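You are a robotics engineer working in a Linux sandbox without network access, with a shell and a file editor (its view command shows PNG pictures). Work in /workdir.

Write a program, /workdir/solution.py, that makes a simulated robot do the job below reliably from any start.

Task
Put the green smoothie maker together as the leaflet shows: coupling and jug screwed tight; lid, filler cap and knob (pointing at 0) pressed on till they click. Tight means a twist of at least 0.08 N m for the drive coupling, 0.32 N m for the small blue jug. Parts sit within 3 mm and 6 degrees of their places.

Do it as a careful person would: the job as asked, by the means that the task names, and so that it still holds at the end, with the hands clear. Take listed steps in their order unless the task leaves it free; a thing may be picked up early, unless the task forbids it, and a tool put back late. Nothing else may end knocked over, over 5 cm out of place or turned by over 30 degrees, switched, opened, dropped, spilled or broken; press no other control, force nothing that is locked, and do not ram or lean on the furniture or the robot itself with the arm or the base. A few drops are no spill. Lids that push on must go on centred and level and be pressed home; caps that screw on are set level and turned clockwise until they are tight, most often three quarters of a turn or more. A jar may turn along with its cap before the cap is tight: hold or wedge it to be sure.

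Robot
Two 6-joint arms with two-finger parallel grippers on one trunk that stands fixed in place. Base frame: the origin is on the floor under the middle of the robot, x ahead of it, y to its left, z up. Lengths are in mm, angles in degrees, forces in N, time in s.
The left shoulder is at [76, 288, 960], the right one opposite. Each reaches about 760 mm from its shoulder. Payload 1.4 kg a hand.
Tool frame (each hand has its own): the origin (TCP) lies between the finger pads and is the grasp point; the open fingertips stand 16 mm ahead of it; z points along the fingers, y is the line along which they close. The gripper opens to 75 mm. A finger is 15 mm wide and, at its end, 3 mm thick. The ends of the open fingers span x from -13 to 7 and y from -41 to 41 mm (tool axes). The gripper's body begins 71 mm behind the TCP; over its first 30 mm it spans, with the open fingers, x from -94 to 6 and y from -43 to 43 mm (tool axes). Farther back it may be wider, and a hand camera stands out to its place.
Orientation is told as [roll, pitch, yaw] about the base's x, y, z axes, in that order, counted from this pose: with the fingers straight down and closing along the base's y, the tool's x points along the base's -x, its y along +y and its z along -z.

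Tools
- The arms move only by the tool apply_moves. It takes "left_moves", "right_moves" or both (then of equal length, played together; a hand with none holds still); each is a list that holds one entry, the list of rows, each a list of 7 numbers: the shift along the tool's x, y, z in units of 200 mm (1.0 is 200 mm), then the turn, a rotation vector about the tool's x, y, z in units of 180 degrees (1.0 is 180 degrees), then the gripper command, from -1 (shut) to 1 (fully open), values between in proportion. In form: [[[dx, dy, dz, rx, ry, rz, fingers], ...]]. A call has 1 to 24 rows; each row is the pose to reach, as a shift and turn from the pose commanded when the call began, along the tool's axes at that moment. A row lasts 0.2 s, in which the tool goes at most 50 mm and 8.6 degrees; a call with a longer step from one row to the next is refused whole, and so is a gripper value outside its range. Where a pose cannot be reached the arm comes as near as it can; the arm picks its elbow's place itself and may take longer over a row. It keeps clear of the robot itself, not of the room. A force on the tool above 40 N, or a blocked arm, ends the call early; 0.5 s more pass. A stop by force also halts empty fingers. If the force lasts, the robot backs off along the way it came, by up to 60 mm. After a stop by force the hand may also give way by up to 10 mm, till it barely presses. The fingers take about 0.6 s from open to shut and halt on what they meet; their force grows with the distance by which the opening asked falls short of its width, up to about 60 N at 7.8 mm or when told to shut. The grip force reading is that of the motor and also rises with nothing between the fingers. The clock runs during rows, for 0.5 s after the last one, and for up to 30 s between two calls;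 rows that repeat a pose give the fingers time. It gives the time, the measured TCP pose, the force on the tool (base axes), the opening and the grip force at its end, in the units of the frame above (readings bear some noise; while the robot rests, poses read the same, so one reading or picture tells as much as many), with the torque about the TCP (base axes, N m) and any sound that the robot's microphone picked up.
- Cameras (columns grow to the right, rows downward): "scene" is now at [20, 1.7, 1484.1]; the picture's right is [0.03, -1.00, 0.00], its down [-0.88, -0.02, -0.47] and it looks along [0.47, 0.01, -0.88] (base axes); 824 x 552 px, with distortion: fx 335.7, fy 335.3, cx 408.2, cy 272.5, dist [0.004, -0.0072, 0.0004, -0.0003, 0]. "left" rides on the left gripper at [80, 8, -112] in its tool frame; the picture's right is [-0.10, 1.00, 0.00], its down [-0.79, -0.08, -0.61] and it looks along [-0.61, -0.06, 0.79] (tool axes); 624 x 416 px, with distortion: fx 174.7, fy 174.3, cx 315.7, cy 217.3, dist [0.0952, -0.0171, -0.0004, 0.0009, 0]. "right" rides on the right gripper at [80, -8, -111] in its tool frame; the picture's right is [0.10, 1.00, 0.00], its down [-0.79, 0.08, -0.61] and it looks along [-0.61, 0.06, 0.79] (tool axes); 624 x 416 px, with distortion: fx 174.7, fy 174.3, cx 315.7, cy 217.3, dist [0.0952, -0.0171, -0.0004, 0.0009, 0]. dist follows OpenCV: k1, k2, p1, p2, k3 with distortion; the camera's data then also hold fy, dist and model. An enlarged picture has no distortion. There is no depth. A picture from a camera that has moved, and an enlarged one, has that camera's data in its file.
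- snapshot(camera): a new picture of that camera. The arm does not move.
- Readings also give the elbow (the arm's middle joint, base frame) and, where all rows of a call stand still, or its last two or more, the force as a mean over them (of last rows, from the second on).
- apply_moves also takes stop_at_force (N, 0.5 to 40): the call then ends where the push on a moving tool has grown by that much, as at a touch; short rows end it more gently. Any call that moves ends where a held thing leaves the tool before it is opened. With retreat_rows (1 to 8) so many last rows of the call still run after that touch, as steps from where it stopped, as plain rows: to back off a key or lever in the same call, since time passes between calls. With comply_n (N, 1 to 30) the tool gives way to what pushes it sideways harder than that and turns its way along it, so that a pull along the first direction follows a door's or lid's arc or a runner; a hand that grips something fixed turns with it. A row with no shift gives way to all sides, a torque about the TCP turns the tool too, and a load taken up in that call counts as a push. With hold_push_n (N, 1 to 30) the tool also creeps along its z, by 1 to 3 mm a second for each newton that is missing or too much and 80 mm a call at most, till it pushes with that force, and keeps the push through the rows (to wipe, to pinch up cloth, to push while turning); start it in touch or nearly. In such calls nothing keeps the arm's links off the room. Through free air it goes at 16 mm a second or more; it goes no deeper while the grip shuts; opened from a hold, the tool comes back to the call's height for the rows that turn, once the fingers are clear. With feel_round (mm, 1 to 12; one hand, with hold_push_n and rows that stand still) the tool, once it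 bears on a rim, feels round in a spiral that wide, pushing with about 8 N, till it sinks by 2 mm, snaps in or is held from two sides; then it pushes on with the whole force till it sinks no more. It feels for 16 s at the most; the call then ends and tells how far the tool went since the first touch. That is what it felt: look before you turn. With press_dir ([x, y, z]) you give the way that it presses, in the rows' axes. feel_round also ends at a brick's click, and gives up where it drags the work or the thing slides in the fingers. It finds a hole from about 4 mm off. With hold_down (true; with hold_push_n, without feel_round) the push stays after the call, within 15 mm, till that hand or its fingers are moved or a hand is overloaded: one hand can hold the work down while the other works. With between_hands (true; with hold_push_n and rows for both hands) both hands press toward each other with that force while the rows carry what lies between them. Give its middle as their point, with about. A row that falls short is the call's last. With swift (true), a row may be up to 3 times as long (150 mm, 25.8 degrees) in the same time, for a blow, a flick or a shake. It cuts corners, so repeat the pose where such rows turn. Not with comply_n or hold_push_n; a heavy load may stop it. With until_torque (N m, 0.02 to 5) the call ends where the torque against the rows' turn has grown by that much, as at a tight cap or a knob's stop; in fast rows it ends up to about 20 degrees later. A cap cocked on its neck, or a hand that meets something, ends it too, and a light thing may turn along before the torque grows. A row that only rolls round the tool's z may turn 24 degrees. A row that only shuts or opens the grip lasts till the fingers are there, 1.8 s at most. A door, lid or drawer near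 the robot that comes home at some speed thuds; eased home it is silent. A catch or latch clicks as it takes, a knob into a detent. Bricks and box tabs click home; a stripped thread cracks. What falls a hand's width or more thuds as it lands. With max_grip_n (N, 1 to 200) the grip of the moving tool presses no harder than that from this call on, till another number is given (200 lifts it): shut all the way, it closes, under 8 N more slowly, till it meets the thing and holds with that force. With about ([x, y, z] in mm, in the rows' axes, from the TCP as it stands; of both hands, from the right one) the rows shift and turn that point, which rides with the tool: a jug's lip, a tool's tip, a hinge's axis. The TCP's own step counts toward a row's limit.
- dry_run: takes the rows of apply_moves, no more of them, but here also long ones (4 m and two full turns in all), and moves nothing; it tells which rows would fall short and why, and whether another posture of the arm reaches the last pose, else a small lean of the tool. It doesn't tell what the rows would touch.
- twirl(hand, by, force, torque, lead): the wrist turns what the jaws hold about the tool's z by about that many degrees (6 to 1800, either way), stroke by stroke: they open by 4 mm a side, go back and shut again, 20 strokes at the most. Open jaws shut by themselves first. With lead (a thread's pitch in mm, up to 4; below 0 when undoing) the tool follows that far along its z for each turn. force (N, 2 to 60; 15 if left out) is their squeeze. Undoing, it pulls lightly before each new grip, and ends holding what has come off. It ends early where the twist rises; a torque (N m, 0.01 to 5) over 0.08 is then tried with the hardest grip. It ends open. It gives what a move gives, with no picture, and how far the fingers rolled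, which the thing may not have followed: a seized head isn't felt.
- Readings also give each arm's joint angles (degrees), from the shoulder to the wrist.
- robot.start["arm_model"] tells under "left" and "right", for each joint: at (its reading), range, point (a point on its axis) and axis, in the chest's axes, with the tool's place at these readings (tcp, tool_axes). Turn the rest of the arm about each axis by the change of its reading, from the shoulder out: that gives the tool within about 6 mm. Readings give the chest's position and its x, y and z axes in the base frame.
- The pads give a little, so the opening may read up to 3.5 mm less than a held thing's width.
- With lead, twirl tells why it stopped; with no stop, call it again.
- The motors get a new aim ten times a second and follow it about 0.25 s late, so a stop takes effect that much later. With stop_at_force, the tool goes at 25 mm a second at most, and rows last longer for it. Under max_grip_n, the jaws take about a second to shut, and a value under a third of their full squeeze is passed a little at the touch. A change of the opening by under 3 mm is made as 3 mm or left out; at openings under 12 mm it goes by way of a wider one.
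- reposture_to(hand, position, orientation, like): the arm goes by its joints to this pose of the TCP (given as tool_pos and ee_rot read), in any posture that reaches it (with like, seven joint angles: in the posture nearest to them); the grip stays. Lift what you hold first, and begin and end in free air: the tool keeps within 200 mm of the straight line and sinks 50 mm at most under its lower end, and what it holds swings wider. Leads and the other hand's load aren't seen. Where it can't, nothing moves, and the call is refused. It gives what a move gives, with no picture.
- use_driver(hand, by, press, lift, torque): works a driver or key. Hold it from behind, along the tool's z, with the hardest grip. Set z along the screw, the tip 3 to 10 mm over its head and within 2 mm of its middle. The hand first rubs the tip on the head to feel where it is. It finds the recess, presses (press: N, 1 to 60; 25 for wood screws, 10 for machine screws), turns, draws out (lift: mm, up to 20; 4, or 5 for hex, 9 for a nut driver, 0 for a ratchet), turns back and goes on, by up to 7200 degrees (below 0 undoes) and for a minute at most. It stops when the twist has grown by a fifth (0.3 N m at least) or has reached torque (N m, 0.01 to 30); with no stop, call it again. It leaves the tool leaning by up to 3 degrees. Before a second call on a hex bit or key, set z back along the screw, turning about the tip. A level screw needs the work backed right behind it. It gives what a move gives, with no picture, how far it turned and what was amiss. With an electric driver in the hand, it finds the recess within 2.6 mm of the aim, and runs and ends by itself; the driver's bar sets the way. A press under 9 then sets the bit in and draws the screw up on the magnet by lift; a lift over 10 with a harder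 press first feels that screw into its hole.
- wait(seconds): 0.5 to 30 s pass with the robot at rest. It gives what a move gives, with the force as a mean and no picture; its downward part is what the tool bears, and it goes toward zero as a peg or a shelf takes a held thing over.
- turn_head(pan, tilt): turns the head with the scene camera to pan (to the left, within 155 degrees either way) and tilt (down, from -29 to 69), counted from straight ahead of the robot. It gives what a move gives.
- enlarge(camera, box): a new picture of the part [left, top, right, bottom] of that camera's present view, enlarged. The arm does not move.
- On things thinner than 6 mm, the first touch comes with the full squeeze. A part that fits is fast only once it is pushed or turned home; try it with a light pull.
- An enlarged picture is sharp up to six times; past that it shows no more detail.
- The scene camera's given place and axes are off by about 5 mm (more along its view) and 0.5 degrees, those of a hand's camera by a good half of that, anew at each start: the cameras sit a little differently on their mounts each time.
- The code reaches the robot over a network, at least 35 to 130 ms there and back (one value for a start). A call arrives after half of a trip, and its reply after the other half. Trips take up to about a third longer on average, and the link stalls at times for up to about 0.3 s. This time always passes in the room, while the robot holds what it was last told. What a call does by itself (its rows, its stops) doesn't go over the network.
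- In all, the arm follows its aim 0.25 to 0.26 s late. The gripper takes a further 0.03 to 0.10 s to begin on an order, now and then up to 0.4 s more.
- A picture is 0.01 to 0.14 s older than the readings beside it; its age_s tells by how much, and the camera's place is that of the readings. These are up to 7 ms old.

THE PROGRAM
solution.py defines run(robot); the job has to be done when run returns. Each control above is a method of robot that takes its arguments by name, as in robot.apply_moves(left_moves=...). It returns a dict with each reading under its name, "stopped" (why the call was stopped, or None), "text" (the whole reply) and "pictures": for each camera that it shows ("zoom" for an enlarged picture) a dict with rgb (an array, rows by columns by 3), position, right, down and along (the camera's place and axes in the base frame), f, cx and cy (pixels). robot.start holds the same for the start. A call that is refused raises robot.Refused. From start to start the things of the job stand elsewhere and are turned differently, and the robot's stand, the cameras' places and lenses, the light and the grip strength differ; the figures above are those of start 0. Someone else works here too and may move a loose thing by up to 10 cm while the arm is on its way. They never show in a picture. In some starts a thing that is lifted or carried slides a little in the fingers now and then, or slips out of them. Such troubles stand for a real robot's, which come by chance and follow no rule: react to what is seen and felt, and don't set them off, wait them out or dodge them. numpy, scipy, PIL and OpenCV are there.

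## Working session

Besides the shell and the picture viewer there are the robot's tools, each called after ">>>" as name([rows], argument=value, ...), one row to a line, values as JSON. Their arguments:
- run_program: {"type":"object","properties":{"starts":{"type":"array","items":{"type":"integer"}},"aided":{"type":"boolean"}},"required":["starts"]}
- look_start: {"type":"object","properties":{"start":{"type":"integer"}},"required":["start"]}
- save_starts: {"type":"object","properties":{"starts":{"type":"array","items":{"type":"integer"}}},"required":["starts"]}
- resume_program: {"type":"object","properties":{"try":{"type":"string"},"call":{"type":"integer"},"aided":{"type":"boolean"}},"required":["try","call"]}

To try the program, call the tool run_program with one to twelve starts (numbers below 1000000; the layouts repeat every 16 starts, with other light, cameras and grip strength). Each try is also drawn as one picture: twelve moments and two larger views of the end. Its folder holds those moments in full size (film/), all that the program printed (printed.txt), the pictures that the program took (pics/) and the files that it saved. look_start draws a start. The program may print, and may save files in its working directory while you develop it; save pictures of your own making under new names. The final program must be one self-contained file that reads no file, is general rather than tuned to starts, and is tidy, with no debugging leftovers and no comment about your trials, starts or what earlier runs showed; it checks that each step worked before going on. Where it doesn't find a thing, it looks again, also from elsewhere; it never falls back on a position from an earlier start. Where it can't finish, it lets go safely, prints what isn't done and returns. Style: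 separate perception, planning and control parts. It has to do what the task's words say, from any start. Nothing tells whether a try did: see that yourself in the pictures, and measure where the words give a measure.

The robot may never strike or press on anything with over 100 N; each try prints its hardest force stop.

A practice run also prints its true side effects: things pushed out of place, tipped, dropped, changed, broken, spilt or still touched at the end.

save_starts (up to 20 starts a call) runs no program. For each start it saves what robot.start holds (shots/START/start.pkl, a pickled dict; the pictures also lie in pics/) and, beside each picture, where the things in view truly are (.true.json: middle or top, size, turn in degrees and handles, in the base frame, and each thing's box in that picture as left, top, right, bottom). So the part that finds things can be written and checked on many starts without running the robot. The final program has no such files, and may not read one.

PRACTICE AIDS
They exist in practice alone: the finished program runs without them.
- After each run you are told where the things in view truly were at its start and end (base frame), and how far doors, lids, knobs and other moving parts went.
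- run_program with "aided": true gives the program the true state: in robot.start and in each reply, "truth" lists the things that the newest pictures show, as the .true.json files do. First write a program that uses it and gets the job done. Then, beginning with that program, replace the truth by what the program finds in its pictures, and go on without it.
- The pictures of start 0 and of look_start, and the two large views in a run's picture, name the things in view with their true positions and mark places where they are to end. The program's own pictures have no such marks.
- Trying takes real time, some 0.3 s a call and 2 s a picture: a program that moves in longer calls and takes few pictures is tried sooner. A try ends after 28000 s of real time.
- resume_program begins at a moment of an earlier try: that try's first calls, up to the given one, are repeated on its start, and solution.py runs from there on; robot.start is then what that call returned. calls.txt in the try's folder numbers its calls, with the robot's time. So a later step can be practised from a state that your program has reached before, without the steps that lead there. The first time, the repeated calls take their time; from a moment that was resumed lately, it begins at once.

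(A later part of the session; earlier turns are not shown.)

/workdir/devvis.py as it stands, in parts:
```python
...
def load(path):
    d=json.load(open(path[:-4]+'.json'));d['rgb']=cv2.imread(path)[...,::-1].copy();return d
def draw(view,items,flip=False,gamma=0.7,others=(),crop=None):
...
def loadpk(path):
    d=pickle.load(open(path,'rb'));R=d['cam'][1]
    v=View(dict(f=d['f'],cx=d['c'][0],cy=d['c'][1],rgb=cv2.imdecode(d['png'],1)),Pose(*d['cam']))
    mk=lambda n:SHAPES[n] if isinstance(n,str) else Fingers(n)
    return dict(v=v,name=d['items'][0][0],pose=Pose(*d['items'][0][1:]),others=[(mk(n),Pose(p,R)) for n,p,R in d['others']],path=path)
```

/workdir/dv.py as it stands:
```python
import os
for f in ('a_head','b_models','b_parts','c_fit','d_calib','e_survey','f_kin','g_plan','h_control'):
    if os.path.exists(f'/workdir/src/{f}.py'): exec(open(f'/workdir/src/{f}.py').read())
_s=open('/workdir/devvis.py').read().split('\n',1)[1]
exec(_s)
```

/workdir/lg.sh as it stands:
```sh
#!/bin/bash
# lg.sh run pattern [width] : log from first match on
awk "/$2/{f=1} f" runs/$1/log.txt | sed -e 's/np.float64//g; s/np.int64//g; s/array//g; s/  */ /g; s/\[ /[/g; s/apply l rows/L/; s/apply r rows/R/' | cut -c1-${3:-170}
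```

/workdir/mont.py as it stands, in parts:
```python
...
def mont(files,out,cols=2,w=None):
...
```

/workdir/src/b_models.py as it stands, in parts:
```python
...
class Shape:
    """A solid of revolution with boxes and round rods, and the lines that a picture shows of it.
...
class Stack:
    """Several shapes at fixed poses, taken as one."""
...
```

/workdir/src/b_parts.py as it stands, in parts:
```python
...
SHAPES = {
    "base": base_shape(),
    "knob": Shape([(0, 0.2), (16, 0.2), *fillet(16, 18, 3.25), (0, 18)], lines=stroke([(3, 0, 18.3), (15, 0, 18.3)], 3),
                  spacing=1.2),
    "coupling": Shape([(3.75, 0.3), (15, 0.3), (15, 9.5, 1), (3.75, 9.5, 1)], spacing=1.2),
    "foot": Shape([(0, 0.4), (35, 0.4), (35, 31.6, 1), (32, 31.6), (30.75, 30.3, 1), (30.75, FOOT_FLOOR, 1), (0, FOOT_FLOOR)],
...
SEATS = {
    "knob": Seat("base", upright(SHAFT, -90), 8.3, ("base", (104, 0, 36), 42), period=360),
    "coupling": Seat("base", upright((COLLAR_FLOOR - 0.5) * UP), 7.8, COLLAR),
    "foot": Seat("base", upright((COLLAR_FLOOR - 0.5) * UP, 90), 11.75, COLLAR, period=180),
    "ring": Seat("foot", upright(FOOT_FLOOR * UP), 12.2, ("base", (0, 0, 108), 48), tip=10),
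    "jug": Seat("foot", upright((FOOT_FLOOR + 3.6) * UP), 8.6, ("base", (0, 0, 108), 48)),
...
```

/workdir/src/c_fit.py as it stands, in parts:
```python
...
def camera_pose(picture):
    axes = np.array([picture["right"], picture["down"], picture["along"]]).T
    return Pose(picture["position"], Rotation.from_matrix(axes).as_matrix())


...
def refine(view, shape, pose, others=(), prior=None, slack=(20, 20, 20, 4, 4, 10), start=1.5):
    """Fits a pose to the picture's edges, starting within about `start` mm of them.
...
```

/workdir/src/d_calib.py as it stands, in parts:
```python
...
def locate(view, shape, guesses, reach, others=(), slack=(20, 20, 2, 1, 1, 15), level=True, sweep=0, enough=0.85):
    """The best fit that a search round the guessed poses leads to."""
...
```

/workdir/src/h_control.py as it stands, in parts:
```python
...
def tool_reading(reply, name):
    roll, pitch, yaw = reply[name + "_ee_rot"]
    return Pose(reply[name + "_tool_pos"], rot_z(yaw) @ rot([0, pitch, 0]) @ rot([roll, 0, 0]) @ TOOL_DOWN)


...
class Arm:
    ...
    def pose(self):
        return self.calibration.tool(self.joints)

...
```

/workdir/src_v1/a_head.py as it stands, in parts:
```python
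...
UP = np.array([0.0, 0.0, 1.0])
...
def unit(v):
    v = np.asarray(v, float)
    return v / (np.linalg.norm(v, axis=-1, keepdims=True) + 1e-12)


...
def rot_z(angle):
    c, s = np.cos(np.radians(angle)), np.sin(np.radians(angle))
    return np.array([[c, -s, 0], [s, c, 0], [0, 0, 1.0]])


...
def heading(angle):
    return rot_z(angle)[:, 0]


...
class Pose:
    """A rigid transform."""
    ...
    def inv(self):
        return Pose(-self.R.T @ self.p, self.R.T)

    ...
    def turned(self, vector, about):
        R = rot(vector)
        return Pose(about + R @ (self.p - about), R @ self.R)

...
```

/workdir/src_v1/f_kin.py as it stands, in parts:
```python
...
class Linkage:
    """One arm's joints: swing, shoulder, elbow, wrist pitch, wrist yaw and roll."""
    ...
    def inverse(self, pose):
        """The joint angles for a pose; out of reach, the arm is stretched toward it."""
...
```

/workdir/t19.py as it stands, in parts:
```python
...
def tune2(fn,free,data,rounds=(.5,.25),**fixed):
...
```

```bash
cd /workdir; ./lg.sh 017_start14 "^plan coupling" 165 | grep -v "^look base" | head -40;  ./lg.sh 017_start4 "^plan coupling" 165 | grep -v "^look base"| grep -v "^ #" | head -24
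```

```text
plan coupling ((2.670240157719888), ((-10), (20), 0), (117.2878646025327))
 #33 t54.9 L 14 p[414.1 228.3 801.5] F[1.1 -0.1 -0.2] T[-0.04, -0.01, -0.04] w45.9/0 
look coupling [418.2 221. 739.4] yaw -86.0 tilt 0.4 q 0.87 150 moved [4.2 -6.1 -4.6] true coupling [418. 222. 744.] yaw -86.0 tilt 0
 #35 t55.9 L 1 p[417.3 221.8 773.8] F[1.4 -0.5 0.5] T[0.0, 0.01, -0.07] w45.9/0 
look coupling [417.9 220.9 740. ] yaw -86.0 tilt 0.4 q 0.91 149 moved [-0.3 -0.2 0.6] true coupling [418. 222. 744.] yaw -86.0 tilt 0
 #37 t57.0 L 2 p[416.4 219.6 761.1] F[0.5 -0.1 -0.5] T[0.0, 0.0, -0.04] w45.9/0 
 #38 t57.8 L 1 p[416. 220. 760.3] F[-1.7 0.1 3.8] T[-0.08, 0.0, -0.03] w45.9/0 
 #39 t58.5 L 1 p[416.8 220.7 760.3] F[-2.5 0.7 2.2] T[-0.1, 0.03, -0.02] w45.9/0 
 #40 t59.3 L 1 p[416.8 220.7 760.1] F[-3.1 0.5 6.2] T[-0.13, 0.09, -0.03] w45.9/0 
 #41 t60.1 L 1 p[417.2 221.2 760.1] F[-3.4 -0.4 7.9] T[-0.16, 0.13, -0.04] w46.1/0 
reach coupling [-0.4 -0.1 1.9]
 #42 t61.7 apply {'max_grip_n': 30} l rows 1 p[423.6 220.8 760.2] F[-2.6 0.3 3.5] T[-0.05, 0.05, -0.03] w27.9/26 
held coupling [423.3 220.2 731.4] yaw -86.0 tilt 1.8 q 0.71 141 moved [5.4 -0.4 -8.2] true coupling [424. 221. 744.] yaw -84.0 tilt 1
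 #44 t63.2 L 3 p[424.3 220.2 786.7] F[0. 0.2 -1.2] T[0.01, -0.03, 0.01] w27.9/27 
sag coupling [0.7 -0.4 1.7]
held coupling [424.5 219.9 765.9] yaw -86.0 tilt 1.4 q 0.92 130 moved [0.4 -0.4 8.5] true coupling [424. 221. 769.] yaw -84.0 tilt 1
 #46 t68.6 L 23 p[495.9 20.1 884. ] F[-2.9 3.4 -0.2] T[-0.05, -0.01, -0.01] w27.9/27 
held coupling [494.1 19.6 864.7] yaw -61.3 tilt 0.5 q 0.93 130 moved [-0.2 -0. 0.2] true coupling [495. 21. 866.] yaw -59.0 tilt 0
 #49 t70.2 L 3 p[495.8 19.6 871.3] F[2.1 0.4 -0.2] T[-0.03, 0.0, -0.05] w27.9/27 
gauge coupling est [-0.7 -0.1 18.5] yaw -0.1 tilt 0.4 | true [-2.5 -0.2 19.8] ] yaw -59.0 tilt 0 lag [-0.2 -0.5 1.4 -1.2 0.6 -0.4]
 #51 t71.6 L 3 p[497.4 20.5 868. ] F[-0.5 0.6 0.3] T[-0.01, 0.0, 0.0] w27.9/27 
gauge coupling est [0.4 -0.3 16. ] yaw -0.1 tilt 0.4 | true [-1.5 -0.2 17.8] ] yaw -59.0 tilt 0 lag [0. 1. 0. -0.4 0.3 -0.2]
 #53 t73.0 L 3 p[497.7 20.2 860.3] F[0.3 -0.2 0.1] T[-0.01, 0.03, 0.03] w27.9/26 
gauge coupling est [0.7 -0.6 8.1] yaw 0.1 tilt 0.9 | true [-1.5 -1.2 9.8] ] yaw -59.0 tilt 1 lag [-0. 0.5 0.3 -0.3 0.3 -0. ]
 #55 t74.4 L 3 p[496.4 21.2 857.9] F[-1.2 1.8 1.3] T[-0.03, 0.02, 0.0] w27.9/26 
gauge coupling est [-1. 0.6 6. ] yaw 0.1 tilt 1.4 | true [-3.5 0.8 7.8] ] yaw -59.0 tilt 1 lag [0. 0.9 0.2 -0.6 0.3 -0.1]
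 #57 t75.6 L 2 p[497. 20.6 858. ] F[0.5 0.1 1.9] T[-0.02, 0.04, -0.02] w27.9/27 
 #58 t81.2 apply {'until_torque': 0.15} l rows 24 p[495.5 26.7 857.8] F[-4.9 1.7 0.5] T[0.01, -0.04, 0.02] w27.9/26 
 #59 t81.9 L 1 p[495.1 26.8 858.7] F[-3.7 1.8 -1.7] T[0.03, 0.02, -0.01] w27.9/26 
 #60 t82.7 L 1 p[495. 27.1 853.5] F[0.3 -2. -0.2] T[0.0, -0.02, 0.03] w45.9/0 
 #61 t83.9 L 3 p[494.8 27.1 878.2] F[-3.4 1. -0.7] T[0.02, -0.03, -0.03] w45.9/0 
look coupling [495.1 22.8 832.1] yaw 179.0 tilt 4.5 q 0.72 111 moved [1. 4.4 -0.4] true coupling [498. 27. 831.] yaw -178.0 tilt 27
examine coupling [-1.1 -4.4 -0.4] yaw -2.6 tilt 4.2
stroke plan coupling ((173.0588111676247), ((25), (20), 0), (-120))
 #64 t90.4 L 24 p[476.9 33.6 869.2] F[0.7 -0.3 -0.7] T[-0.03, 0.02, 0.02] w45.9/0 
 #65 t93.0 L 10 p[496.3 23.7 867.2] F[0.1 1. -0.9] T[0.0, 0.03, 0.01] w45.9/0 
look coupling [491.8 22.6 837.4] yaw 179.0 tilt 4.7 q 0.61 149 moved [-3.3 -0.2 5.3] true coupling [498. 27. 831.] yaw -178.0 tilt 27
TROUBLE the coupling is not where it was
 #67 t98.6 L 24 p[229.7 430. 1002.3] F[0.6 1.1 0.4] T[-0.02, 0.02, 0.04] w45.9/0 
 #68 t99.7 turn_ {'pan': 0, 'tilt': 57} 
plan coupling ((1.4548692988626932), ((-30), (40), 0), (116.60455064911946))
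look coupling [469.2 60.6 739.1] yaw -88.0 tilt 0.2 q 0.85 150 moved [19.9 -5.3 -4.9] true coupling [451. 67. 744.] yaw -88.0 tilt 0
look coupling [467.7 58.6 739.1] yaw -88.0 tilt 0.2 q 0.89 149 moved [-1.5 -2. -0.1] true coupling [451. 67. 744.] yaw -88.0 tilt 0
reach coupling [0.5 0.3 0.7]
held coupling [468. 60.1 739.3] yaw -88.0 tilt 0.4 q 0.78 139 moved [0.7 1.3 -0. ] true coupling [452. 68. 744.] yaw -89.0 tilt 0
sag coupling [-0.4 -1.3 -1. ]
held coupling [466.7 59.3 763.3] yaw -88.2 tilt 0.5 q 0.83 131 moved [-0.1 0.1 0.1] true coupling [451. 68. 767.] yaw -89.0 tilt 0
held coupling [488.8 -121.4 861.8] yaw -68.3 tilt 0.1 q 0.82 130 moved [-0.1 0. 0. ] true coupling [477. -115. 862.] yaw -69.0 tilt 0
gauge coupling est [-1.2 1. 17.2] yaw 0.1 tilt 0.1 | true [-3.4 1.5 17.8] ] yaw -68.0 tilt 0 lag [-0.1 1.6 -1. 0.5 0.4 -0.3]
gauge coupling est [0.1 -0.5 15.9] yaw 0.2 tilt 0.5 | true [-2.4 0.5 16.8] ] yaw -68.0 tilt 0 lag [-0. 1.1 -0.3 -0.1 0.4 0.2]
gauge coupling est [-0.3 0.6 6.8] yaw 0.1 tilt 0.3 | true [-4.4 1.5 5.8] ] yaw -80.0 tilt 5 lag [-0. 0.6 -0.1 -0.2 0.3 0.3]
gauge coupling est [0.3 -0.3 7.2] yaw 0.1 tilt 0.1 | true [-4.4 0.5 5.8] ] yaw -80.0 tilt 6 lag [0. 0.9 -0.1 -0.3 0.3 0.3]
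gauge coupling est [0.7 -0.4 6.5] yaw -0.0 tilt 0.2 | true [-3.4 0.5 5.8] ] yaw -79.0 tilt 6 lag [-0.1 1.2 -0.1 0.8 0.4 0.4]
gauge coupling est [0.4 -0.2 6.4] yaw 0.1 tilt 0.4 | true [-4.4 1.5 5.8] ] yaw -79.0 tilt 6 lag [0.1 1.1 0.1 1.1 -0.5 -0.2]
gauge coupling est [0.3 -0.5 6.4] yaw 0.3 tilt 0.3 | true [-4.4 0.5 5.8] ] yaw -79.0 tilt 6 lag [0.1 1.5 -0.7 1.2 -1.2 -0.5]
gauge coupling est [0.5 -1.1 6.4] yaw 0.4 tilt 0.4 | true [-4.4 0.5 5.8] ] yaw -79.0 tilt 6 lag [0. 0.8 0.6 -0.4 -1.1 -0.1]
gauge coupling est [1.7 -1.5 6.4] yaw 0.3 tilt 0.7 | true [-3.4 -0.5 5.8] ] yaw -79.0 tilt 6 lag [0.1 0.9 0.3 -0.6 -0.2 0.4]
gauge coupling est [2.5 -0.1 6.4] yaw 0.1 tilt 1.0 | true [-2.4 1.5 5.8] ] yaw -79.0 tilt 7 lag [0.1 1.1 -0.1 0.9 0.6 0.8]
TROUBLE the coupling does not go in
plan coupling ((1.7860481370886336), ((-30), (35), 0), (100.0))
look coupling [461.6 63.2 732.9] yaw -99.0 tilt 1.0 q 0.47 149 moved [17.1 -14. -11.1] true coupling [450. 71. 744.] yaw -99.0 tilt 0
TROUBLE the coupling is not where it was
```

```bash
cd /workdir; sed -n 36,42p runs/017_start5/calls.txt | cut -c1-420; python3 - <<'E'
from dv import *
for n in (37,39,41):
    d=json.load(open('runs/017_start5/pics/%03d_zoom.json'%n)); print(n,{k:d[k] for k in d if k in('position','age_s','along','time_s')})
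E
ls runs/017_start5/pics | tail -12
```

```text
36 53.5 s apply_moves
37 53.5 s enlarge
38 54.8 s apply_moves
39 54.9 s enlarge
40 55.6 s apply_moves
41 55.7 s enlarge
42 61.4 s apply_moves
37 {'position': [404.3, 26.7, 903.5], 'along': [0.79, -0.5397, -0.2911], 'age_s': 0.044}
39 {'position': [318.2, -69.5, 951.8], 'along': [0.9656, -0.077, -0.2484], 'age_s': 0.043}
045_zoom.json
045_zoom.png
047_zoom.json
047_zoom.png
049_zoom.json
049_zoom.png
053_scene.json
053_scene.png
056_zoom.json
056_zoom.png
060_scene.json
060_scene.pngTraceback (most recent call last):
  File "<stdin>", line 3, in <module>
FileNotFoundError: [Errno 2] No such file or directory: 'runs/017_start5/pics/041_zoom.json'
```

```bash
cd /workdir; python3 - <<'E'
from dv import *
for f in sorted(glob.glob('runs/017_start5/pics/*zoom.json'))[-5:]:
    d=json.load(open(f)); print(f[-13:],{k:d[k] for k in d if k in('position','age_s','along')})
ims=sorted(glob.glob('runs/017_start5/pics/*zoom.png'))[-4:-1]
mont([cv2.rotate(cv2.imread(f),cv2.ROTATE_180) for f in ims],'/tmp/m.png',3,500)
E
grep -E "#(38|40) " runs/017_start5/log.txt
```

```text
042_zoom.json {'position': [483.1, 96.1, 946.8], 'along': [0.0699, -0.9484, -0.3091], 'age_s': 0.044}
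045_zoom.json {'position': [547.9, 368.4, 873.0], 'along': [0.5459, -0.7535, -0.3663], 'age_s': 0.024}
047_zoom.json {'position': [567.1, 350.6, 838.9], 'along': [0.5291, -0.7565, -0.3844], 'age_s': 0.046}
049_zoom.json {'position': [560.7, 350.8, 819.2], 'along': [0.5099, -0.7562, -0.4101], 'age_s': 0.026}
056_zoom.json {'position': [531.9, 352.2, 886.4], 'along': [0.6374, -0.6224, -0.4543], 'age_s': 0.034}
  #38 t54.8 apply  l rows 2 p[638.9 247.8 783.5] F[ 0.6 -0.3  0.5] T[-0.02, 0.01, -0.02] w23.9/0 
  #40 t55.6 apply  l rows 1 p[628.5 248.  757.6] F[ 2.7 -0.3 -1.6] T[-0.02, 0.0, -0.03] w23.9/0 
```

View /tmp/m.png

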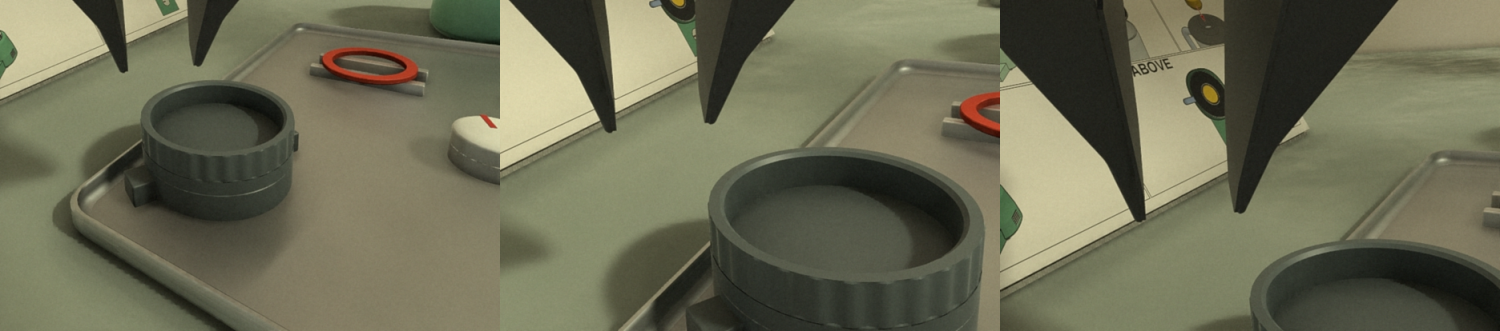

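```bash
cd /workdir; python3 - <<'E'
from dv import *
st=pickle.load(open('shots/5/start.pkl','rb'))
mount=tool_reading(st,'left').inv@camera_pose(st['pictures']['left'])
L=Linkage(1)
for f in sorted(glob.glob('runs/017_start5/pics/*zoom.json'))[-4:]:
    d=json.load(open(f)); 
    print(f[-13:],d.keys() if f.endswith('045_zoom.json') else '')
    c=camera_pose(d); t=c@mount.inv
    print(t.p,L.inverse(t))
for f in sorted(glob.glob('runs/016_start5/pics/*zoom.json'))[11:16]:
    d=json.load(open(f)); c=camera_pose(d); t=c@mount.inv
    print(f[-13:],t.p,L.inverse(t))
print(st['arm_model']['left']['joints'] if 'joints' in st['arm_model']['left'] else st['arm_model']['left'])
E
```

```text
045_zoom.json dict_keys(['position', 'right', 'down', 'along', 'f', 'cx', 'cy', 'age_s'])
[621.41 266.21 818.17] [  0.49  63.95  45.    51.1  -23.94  45.97]
047_zoom.json 
[638.18 248.03 781.63] [ -1.46  79.2   22.64  59.22 -23.23  44.56]
049_zoom.json 
[628.93 248.28 758.48] [ -1.46  81.8   22.17  59.84 -23.24  44.58]
056_zoom.json 
[617.52 268.12 819.67] [ -1.29  63.57  44.56  51.67 -15.58  36.7 ]
042_zoom.json [481.48 -41.66 911.11] [-34.08  49.62  52.11  54.08 -26.27  42.71]
045_zoom.json [622.02 267.76 817.12] [ -0.26  59.59  54.08  42.04 -18.95  35.67]
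047_zoom.json [640.23 249.67 790.08] [ -2.19  68.84  42.13  44.78 -18.07  34.14]
049_zoom.json [642.51 249.03 791.75] [ -2.25  69.02  41.5   44.78 -18.04  34.11]
057_zoom.json [642.28 251.18 770.96] [ -2.13  70.41  43.43  41.63 -17.84  34.59]
{'at': [-25.93, 6.25, 0.0, 88.93, 84.38, 90.9, -25.42], 'range': [[-148.0, 173.0], [-88.0, 118.0], [0.0, 0.0], [2.0, 175.0], [-88.0, 88.0], [2.0, 178.0], [-118.0, 118.0]], 'point': [[60.0, 300.0, -40.9], [78.0, 308.7, 0.0], [78.0, 308.7, 0.0], [103.8, 321.3, 262.4], [328.1, 430.4, 300.1], [364.2, 447.9, 226.4], [328.6, 431.2, 190.8]], 'axis': [[0.0, 0.0, -1.0], [-0.4373, 0.8993, 0.0], [0.0, 0.0, 0.0], [-0.4373, 0.8993, 0.0], [-0.4373, 0.8993, 0.0], [0.8993, 0.4373, 0.0077], [0.0, -0.0175, 0.9998]], 'slides': [False, False, False, False, False, False, False], 'tcp': [284.7, 433.1, 59.8], 'tool_axes': [[-1.0, -0.0089, -0.0002], [-0.0089, 0.9998, 0.0175], [0.0, 0.0175, -0.9998]]}
```

```bash
cd /workdir; ls runs/017_start5/film; python3 - <<'E'
from dv import *
fs=sorted(glob.glob('runs/017_start5/film/*.png'))
mont(fs[7:10],'/tmp/m.png',3,620)
E
grep -o '"name": "leaflet[^}]*' shots/*/pics/*scene*.true.json | cut -c1-170 | head -20
```

```text
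00_0s.png
01_4s.png
02_17s.png
03_22s.png
04_29s.png
05_39s.png
06_48s.png
07_61s.png
08_62s.png
09_68s.png
10_74s.png
11_74s.png
shots/15/pics/000_scene.true.json:"name": "leaflet", "centre": [525.0, 404.0, 873.0], "size": [420.0, 193.0, 265.0], "yaw": -45.0, "tilt": 0, "foot_top_z": [740.0, 1005.0
shots/2/pics/000_scene.true.json:"name": "leaflet", "centre": [554.0, 343.0, 873.0], "size": [420.0, 193.0, 265.0], "yaw": -60.0, "tilt": 0, "foot_top_z": [740.0, 1005.0]
shots/3/pics/000_scene.true.json:"name": "leaflet", "centre": [562.0, 325.0, 873.0], "size": [420.0, 193.0, 265.0], "yaw": -47.0, "tilt": 0, "foot_top_z": [740.0, 1005.0]
```

View /tmp/m.png

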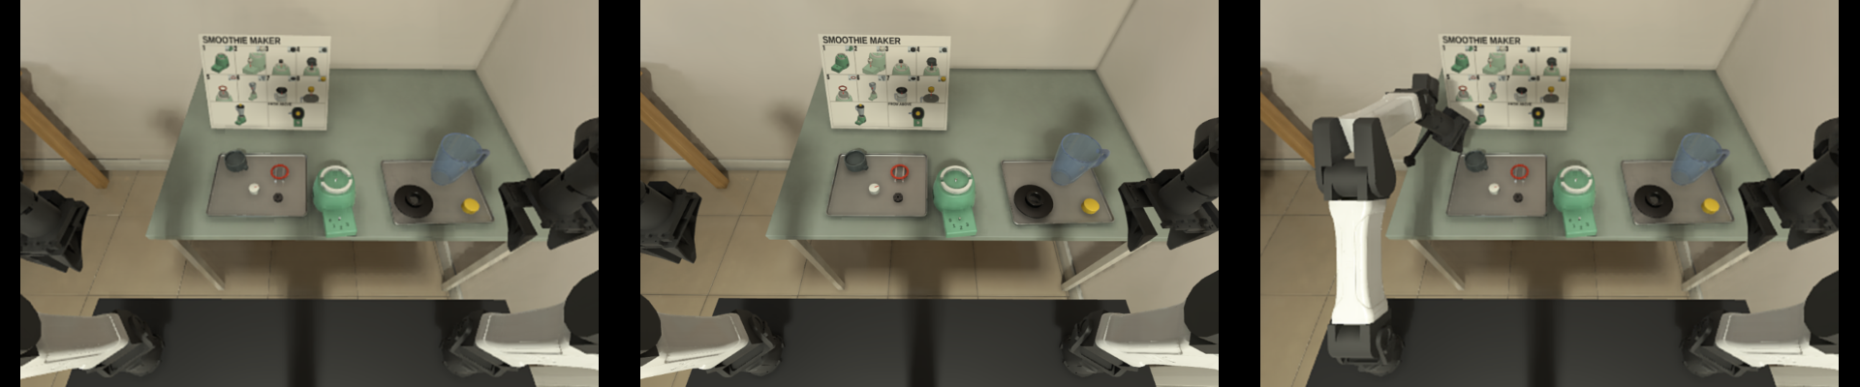

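```bash
cd /workdir; cat > t23.py <<'E'
from dv import *
import sys
def pairs(name,pat,host='base',seat=None):
    out=[]
    for D in sorted(glob.glob(pat)):
        fs=sorted(glob.glob(D+'/dbg/*.pkl'))
        for a,b in zip(fs,fs[1:]):
            if not(a.endswith(host+'.pkl') and b.endswith(name+'.pkl')): continue
            A,B=loadpk(a),loadpk(b)
            if np.linalg.norm(A['v'].pose.p-B['v'].pose.p)>.3: continue
            if np.linalg.norm((A['pose']@seat).p-B['pose'].p)>7: continue
            out.append((A,B))
    return out
for name in sys.argv[2:]:
    sp=SEATS[name]; host=sp.host
    for A,B in pairs(name,sys.argv[1],sp.watch[0],sp.pose if sp.watch[0]==host else SEATS['foot'].pose@sp.pose):
        fa=refine(A['v'],SHAPES[A['name']],A['pose'],A['others'],slack=(10,10,10,1.5,1.5,8),start=1)
        fb=refine(B['v'],SHAPES[name],B['pose'],B['others'],prior=Pose(B['pose'].p,fa.pose.R@rot_z(B['pose'].yaw-fa.pose.yaw)),slack=(10,10,10,1.5,1.5,8),start=1)
        s=fa.pose@(sp.pose if sp.watch[0]==host else SEATS['foot'].pose@sp.pose)
        d=fb.pose.p-s.p; ray=fb.pose.p-B['v'].pose.p; D=np.linalg.norm(ray); h=unit(ray*[1,1,0])
        along=d@h/(unit(ray)@h)
        print(B['path'][5:18],B['path'].split('/')[-1][:3],name,'q %.2f %.2f'%(fa.quality,fb.quality),'dist %.0f elev %.0f'%(D,np.degrees(np.arcsin(-unit(ray)[2]))),'along %.1f (%.2f%%) side %.1f z after %.1f'%(along,100*along/D,d@np.cross(UP,h),(d-along*unit(ray))[2]))
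E
python3 t23.py 'runs/01[567]*' knob coupling foot ring
```

```text
015_start10/d 027 knob q 0.92 0.95 dist 149 elev 39 along 1.0 (0.65%) side 0.1 z after -0.0
015_start6/db 027 knob q 0.93 0.96 dist 157 elev 33 along 0.5 (0.32%) side 0.1 z after 0.3
015_start8/db 027 knob q 0.91 0.86 dist 157 elev 58 along -0.2 (-0.14%) side -0.2 z after -0.5
016_start8/db 024 knob q 0.88 0.99 dist 167 elev 41 along 0.9 (0.55%) side 0.3 z after 1.5
016_start8/db 041 knob q 0.85 0.84 dist 163 elev 27 along 1.2 (0.71%) side 0.1 z after 1.4
017_start2/db 018 knob q 1.00 0.99 dist 181 elev 82 along -0.7 (-0.41%) side -0.2 z after 1.4
017_start2/db 022 knob q 0.94 0.99 dist 172 elev 52 along 0.1 (0.04%) side 0.1 z after 1.7
017_start2/db 026 knob q 0.89 0.94 dist 173 elev 54 along -1.2 (-0.72%) side -0.3 z after 0.9
017_start2/db 034 knob q 0.91 0.91 dist 170 elev 54 along 0.0 (0.02%) side -0.1 z after 0.3
016_start7/db 031 coupling q 0.97 0.88 dist 158 elev 37 along 3.3 (2.09%) side 0.2 z after 1.8
016_start7/db 039 coupling q 0.92 0.87 dist 152 elev 28 along 3.4 (2.25%) side 0.2 z after 1.2
016_start10/d 024 foot q 0.97 0.83 dist 180 elev 48 along 0.2 (0.12%) side 0.6 z after 0.2
016_start12/d 030 foot q 0.96 0.92 dist 180 elev 35 along 1.0 (0.57%) side -1.0 z after 0.3
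016_start15/d 021 foot q 0.92 0.87 dist 195 elev 53 along 0.5 (0.24%) side -0.6 z after -0.4
016_start5/db 025 foot q 0.97 0.90 dist 177 elev 35 along 0.7 (0.38%) side 1.1 z after 0.5
017_start15/d 020 foot q 0.87 0.81 dist 197 elev 53 along 1.6 (0.80%) side -0.5 z after 0.5
017_start10/d 040 ring q 0.94 0.81 dist 166 elev 45 along -0.5 (-0.28%) side 0.9 z after 0.4
017_start15/d 034 ring q 0.85 0.82 dist 176 elev 50 along 3.1 (1.76%) side -1.1 z after 2.5
```

```bash
cd /workdir; grep -h " jug \[" runs/017*/log.txt | sed 's/  */ /g' | cut -c1-150; python3 - <<'E'
from dv import *
ims=[]
for f in ['runs/017_start10/dbg/047_jug.pkl','runs/017_start3/dbg/042_jug.pkl']:
    d=loadpk(f); v=d['v']
    ims.append(draw(v,[],flip=True,gamma=1)); ims.append(draw(v,[(SHAPES['jug'],d['pose'])],flip=True,gamma=1,others=d['others']))
mont(ims,'/tmp/m.png',2,900)
E
```

```text
look jug [ 563.5 -315.1 743.4] yaw -86.9 tilt 0.5 q 0.78 585 moved [-8. 1.8 -0.6] true jug [ 566.9 -314.5 744. ] yaw -87.0 tilt 0
look jug [ 563.6 -315. 745. ] yaw -86.6 tilt 0.6 q 0.78 553 moved [0.1 0.2 1.6] true jug [ 566.9 -314.5 744. ] yaw -87.0 tilt 0
reach jug [-0.1 0.1 0.3]
held jug [ 562.5 -302.4 748.5] yaw -87.8 tilt 3.9 q 0.50 509 moved [-1.2 13.1 2.8] true jug [ 567.2 -306.5 735. ] yaw -88.0 tilt 7
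look jug [ 555.5 -298.5 744.4] yaw -87.2 tilt 0.4 q 0.79 564 moved [-2. -2.2 0.4] true jug [ 558.2 -297.5 744. ] yaw -88.0 tilt 0
look jug [ 555.6 -298.2 744.8] yaw -87.2 tilt 0.4 q 0.72 558 moved [0.1 0.3 0.4] true jug [ 558.2 -297.5 744. ] yaw -88.0 tilt 0
reach jug [-0.7 0. 0.1]
held jug [ 554.3 -310.4 749.9] yaw -85.9 tilt 4.4 q 0.54 514 moved [ -1.1 -13. 4.7] true jug [ 557.9 -303.5 743. ] yaw -87.0 tilt 6
look jug [ 778. -166.9 748.9] yaw -62.3 tilt 0.6 q 0.55 494 moved [23.2 17.5 4.9] true jug [ 755.6 -181.7 744. ] yaw -64.0 tilt 0
look jug [ 759.1 -170.8 710. ] yaw -64.4 tilt 3.0 q 0.60 387 moved [ 1.5 12.7 -34. ] true jug [ 755.6 -181.7 744. ] yaw -64.0 tilt 0
look jug [ 718.9 -161.7 746.1] yaw -39.7 tilt 0.2 q 0.85 469 moved [10. -6. 2.1] true jug [ 713.5 -157.2 744. ] yaw -40.0 tilt 0
look jug [ 718.8 -161.3 746.7] yaw -39.8 tilt 0.3 q 0.79 482 moved [-0.1 0.5 0.7] true jug [ 713.5 -157.2 744. ] yaw -40.0 tilt 0
reach jug [-0.6 -0.3 0.6]
held jug [ 709.6 -149. 760.9] yaw -38.1 tilt 4.8 q 0.46 359 moved [-9.3 12.6 13.3] true jug [ 709.8 -148.1 737. ] yaw -37.0 tilt 8
look jug [ 708.1 -144.6 746.1] yaw -29.0 tilt 0.2 q 0.84 480 moved [ 7.6 -5.8 2.1] true jug [ 702.2 -140.6 744. ] yaw -29.0 tilt 0
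look jug [ 707.1 -144.7 744.9] yaw -28.9 tilt 0.3 q 0.75 518 moved [-1.1 -0. -1.2] true jug [ 702.2 -140.6 744. ] yaw -29.0 tilt 0
reach jug [-1.5 -0.6 -2.9]
held jug [ 704.8 -135. 750.7] yaw -23.8 tilt 3.3 q 0.47 453 moved [-2.5 9.8 4.7] true jug [ 694.1 -135.9 741. ] yaw -22.0 tilt 6
```

View /tmp/m.png

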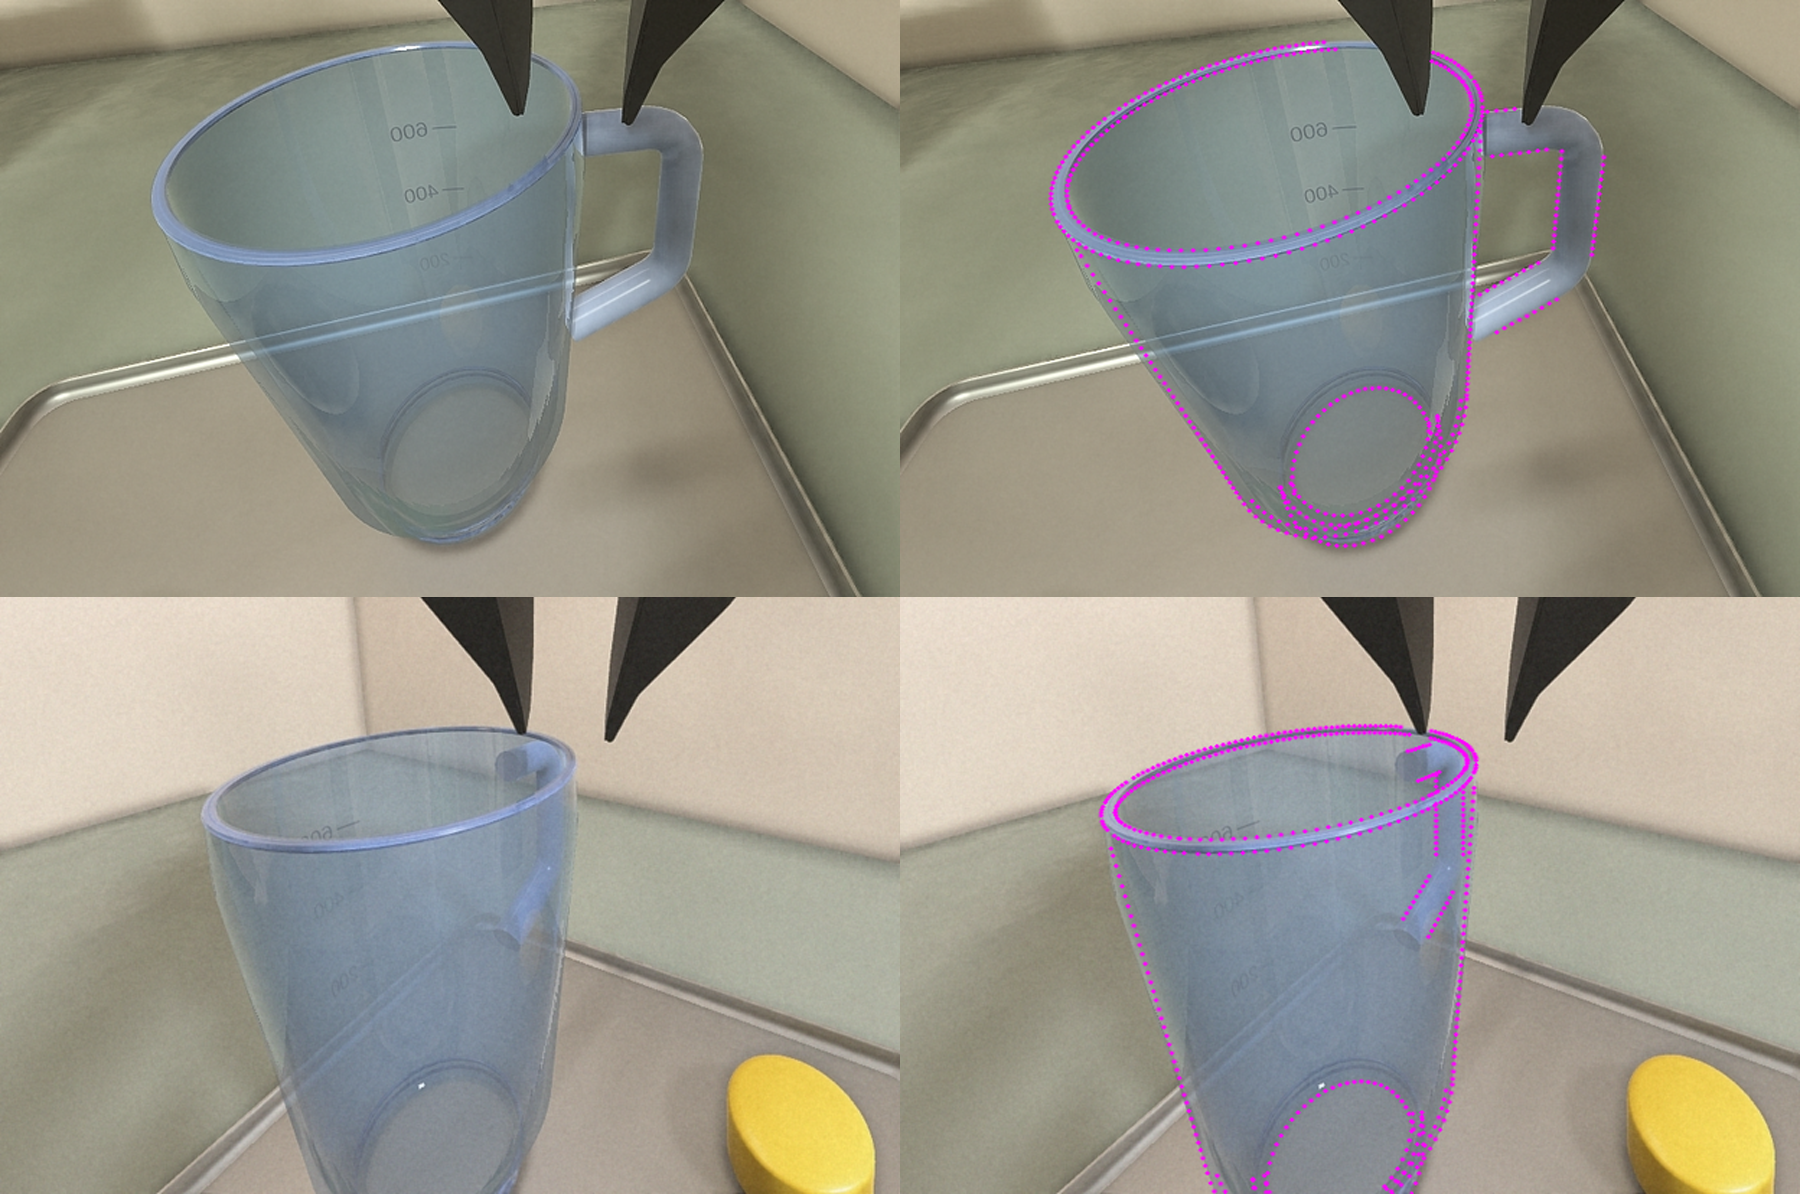

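```bash
cd /workdir; cat > t24.py <<'E'
from t19 import *
def jug(rt=55,zk=126,rs=42.4,zs=30.5,rn=30,zn=12,ri=26.5,zi=10.5,rb=54,zb=148.5,tb=1.5,hx=0,hz=0,hr=7,inner=0,ro=30):
    H=[((57,0,131.3+hz),(78,0,129.5+hz),hr),((90.2+hx,0,118),(86.2+hx,0,74),hr),((78,0,64.8),(52,0,55.3),hr)]
    prof=[(ri,0),(ro,0),(rn,zn),(rs,zs),(rt,zk),(rt,144),(rt-.1,146),(rs-2,zs),(ri,zi)]
    wall=Shape(prof,rods=H,clear=True,spacing=3,outline=(-1,145))
    bead=Shape([(rb+tb*np.cos(a),zb+tb*np.sin(a)) for a in np.radians(range(-165,180,30))],spacing=2.5)
    return Stack([(wall,Pose()),(bead,Pose())])
if __name__=='__main__':
    SHAPES['jug']=jug()
    data=[]
    for f in sorted(glob.glob('runs/017*/dbg/*jug.pkl')):
        d=loadpk(f); v=d['v']
        g=[d['pose'].turned(a*heading(b),d['pose']@(140*UP)) for a,b in [(0,0)]+[(4,b) for b in range(0,360,90)]]
        fit=locate(v,SHAPES['jug'],g,15,d['others'],(15,15,15,8,8,8),level=False,sweep=9,enough=.9)
        print(f[5:],'%.2f'%fit.quality,fit.pose.p,'%.1f'%fit.pose.tilt)
        if fit.quality>.6: d['pose']=d['prior']=fit.pose; d['slack']=(20,20,20,6,6,10); data.append(d)
    par=tune2(jug,['rt','zk','rs','zs','rn+ro','zn','ri','zi','tb','hx','hz','hr'],data,(1,.5,.25))
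    pickle.dump((par,[(d['path'],d['pose'].p,d['pose'].R) for d in data]),open('/tmp/jug.pkl','wb'))
E
time python3 t24.py
```

```text
017_start10/dbg/046_jug.pkl 0.82 [ 563.79 -315.17  743.29] 0.6
017_start10/dbg/047_jug.pkl 0.82 [ 563.85 -315.04  744.93] 0.7
017_start10/dbg/048_jug.pkl 0.73 [ 565.69 -298.54  747.92] 6.4
017_start10/dbg/049_jug.pkl 0.83 [ 555.74 -298.7   744.25] 0.4
017_start10/dbg/050_jug.pkl 0.79 [ 555.93 -298.3   744.68] 0.5
017_start10/dbg/051_jug.pkl 0.78 [ 554.78 -312.34  750.02] 6.4
017_start15/dbg/040_jug.pkl 0.80 [ 785.22 -168.24  748.72] 0.5
017_start15/dbg/041_jug.pkl 0.87 [ 756.28 -173.16  708.69] 4.9
017_start3/dbg/041_jug.pkl 0.88 [ 719.27 -161.8   745.93] 0.2
017_start3/dbg/042_jug.pkl 0.85 [ 719.06 -161.26  746.68] 0.3
017_start3/dbg/043_jug.pkl 0.47 [ 715.79 -147.6   759.1 ] 4.1
017_start3/dbg/044_jug.pkl 0.87 [ 708.47 -144.7   745.94] 0.2
017_start3/dbg/045_jug.pkl 0.80 [ 707.4  -144.62  744.88] 0.2
017_start3/dbg/046_jug.pkl 0.69 [ 702.73 -131.67  749.48] 5.7
start 0.561
jug 0.579 {'rt': 55, 'zk': 127, 'rs': 42.4, 'zs': 29.5, 'rn': 30, 'zn': 10, 'ri': 26.5, 'zi': 9.5, 'rb': 54, 'zb': 148.5, 'tb': 1.5, 'hx': 1, 'hz': 0, 'hr': 7, 'inner': 0, 'ro': 30}
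jug 0.584 {'rt': 55, 'zk': 127, 'rs': 42.4, 'zs': 29.5, 'rn': 30, 'zn': 10, 'ri': 26.0, 'zi': 9.0, 'rb': 54, 'zb': 148.5, 'tb': 1.5, 'hx': 1, 'hz': 0, 'hr': 7, 'inner': 0, 'ro': 30}
jug 0.588 {'rt': 55, 'zk': 127, 'rs': 42.4, 'zs': 29.5, 'rn': 30, 'zn': 10, 'ri': 26.0, 'zi': 9.0, 'rb': 54, 'zb': 148.5, 'tb': 1.25, 'hx': 1, 'hz': 0.25, 'hr': 7, 'inner': 0, 'ro': 30}
real	1m3.877s
user	1m3.805s
sys	0m0.147s
```

```bash
cd /workdir; ./lg.sh 017_start15 "^plan jug" 150 | head -12; grep "^cal" runs/017_start15/log.txt | tail -1;  python3 - <<'E'
from dv import *
for s,n in ((15,3),(3,7)):
  st=pickle.load(open('shots/%d/start.pkl'%s,'rb'))
  mount=tool_reading(st,'right').inv@camera_pose(st['pictures']['right'])
  L=Linkage(-1)
  for f in sorted(glob.glob('runs/017_start%d/pics/*zoom.json'%s))[-n:]:
    d=json.load(open(f)); c=camera_pose(d); t=c@mount.inv
    print(f[-13:],t.p,L.inverse(t))
E
```

```text
plan jug ((-0.544141409592952), ((-15), (55), -1), (-91.20772002982102))
 #107 t134.3 R 23 p[719.6 -252.1 901.4] F[4.2 0.3 0.1] T[-0.05, 0.07, 0.02] w26.0/0 
 #109 t135.1 R 1 p[720.9 -252.1 901.4] F[4. 0.4 0.2] T[-0.02, 0.03, 0.02] w26.0/0 
 #111 t135.9 R 1 p[719.7 -252.3 898.2] F[3.5 0.2 -0.2] T[0.0, 0.04, 0.01] w26.0/0 
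 #113 t136.7 R 1 p[719.7 -252.3 898.3] F[3.8 0.9 -0.1] T[0.0, 0.05, 0.01] w26.0/0 
look jug [778. -166.9 748.9] yaw -62.3 tilt 0.6 q 0.55 494 moved [23.2 17.5 4.9] true jug [755.6 -181.7 744. ] yaw -64.0 tilt 0
TROUBLE the jug is not where it was
 #114 t142.1 R 21 p[206.8 -423.2 996.6] F[0.8 1.6 -1.5] T[-0.02, 0.02, -0.03] w26.0/0 
 #115 t143.2 turn_ {'pan': 0, 'tilt': 57} 
plan jug ((-0.6614395237836435), ((-15), (55), -1), (-89.34490995742618))
 #117 t149.5 R 23 p[721.4 -246. 898.9] F[3.3 0.3 -1.5] T[-0.02, 0.0, 0.02] w26.0/0 
 #119 t150.3 R 1 p[724.1 -245.8 902.5] F[2.6 1.5 -0.5] T[-0.02, 0.05, -0.02] w26.0/0 
cal [ 1.1 -0.4  0.1 -4.  -0.6  2.6 -0.2 -0.2 -0. ] [463.3  -2.7 740. ] yaw -147.1 tilt 0.0 [1.5 1.9 1.8 0.6 1.4]
136_zoom.json [ 721.58 -246.    894.32] [  7.37  73.87  17.21  42.41 -14.96  15.83]
138_zoom.json [ 724.88 -245.56  900.56] [  7.37  73.76  16.71  41.82 -14.95  15.84]
141_zoom.json [ 724.88 -245.58  900.81] [  7.37  73.66  16.86  41.74 -14.96  15.84]
120_zoom.json [384.01 -53.76 920.82] [ 36.74   0.1  133.54  -7.4    0.85   1.37]
124_zoom.json [ 688.22 -205.54  940.06] [ 10.13  63.09  26.17  47.47 -12.12  23.86]
126_zoom.json [ 699.76 -211.8   915.39] [  9.46  68.7   20.79  47.28 -12.26  23.52]
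130_zoom.json [ 694.61 -210.25  886.95] [  9.5   64.76  34.38  39.01 -11.72  24.  ]
143_zoom.json [ 678.85 -186.04  937.2 ] [ 12.36  60.32  31.88  45.42 -13.71  25.34]
145_zoom.json [ 685.65 -192.1   912.06] [ 11.64  61.89  34.48  41.46 -13.42  24.85]
153_zoom.json [ 679.84 -193.78  879.62] [ 11.63  60.84  43.09  35.53 -13.59  25.06]
```

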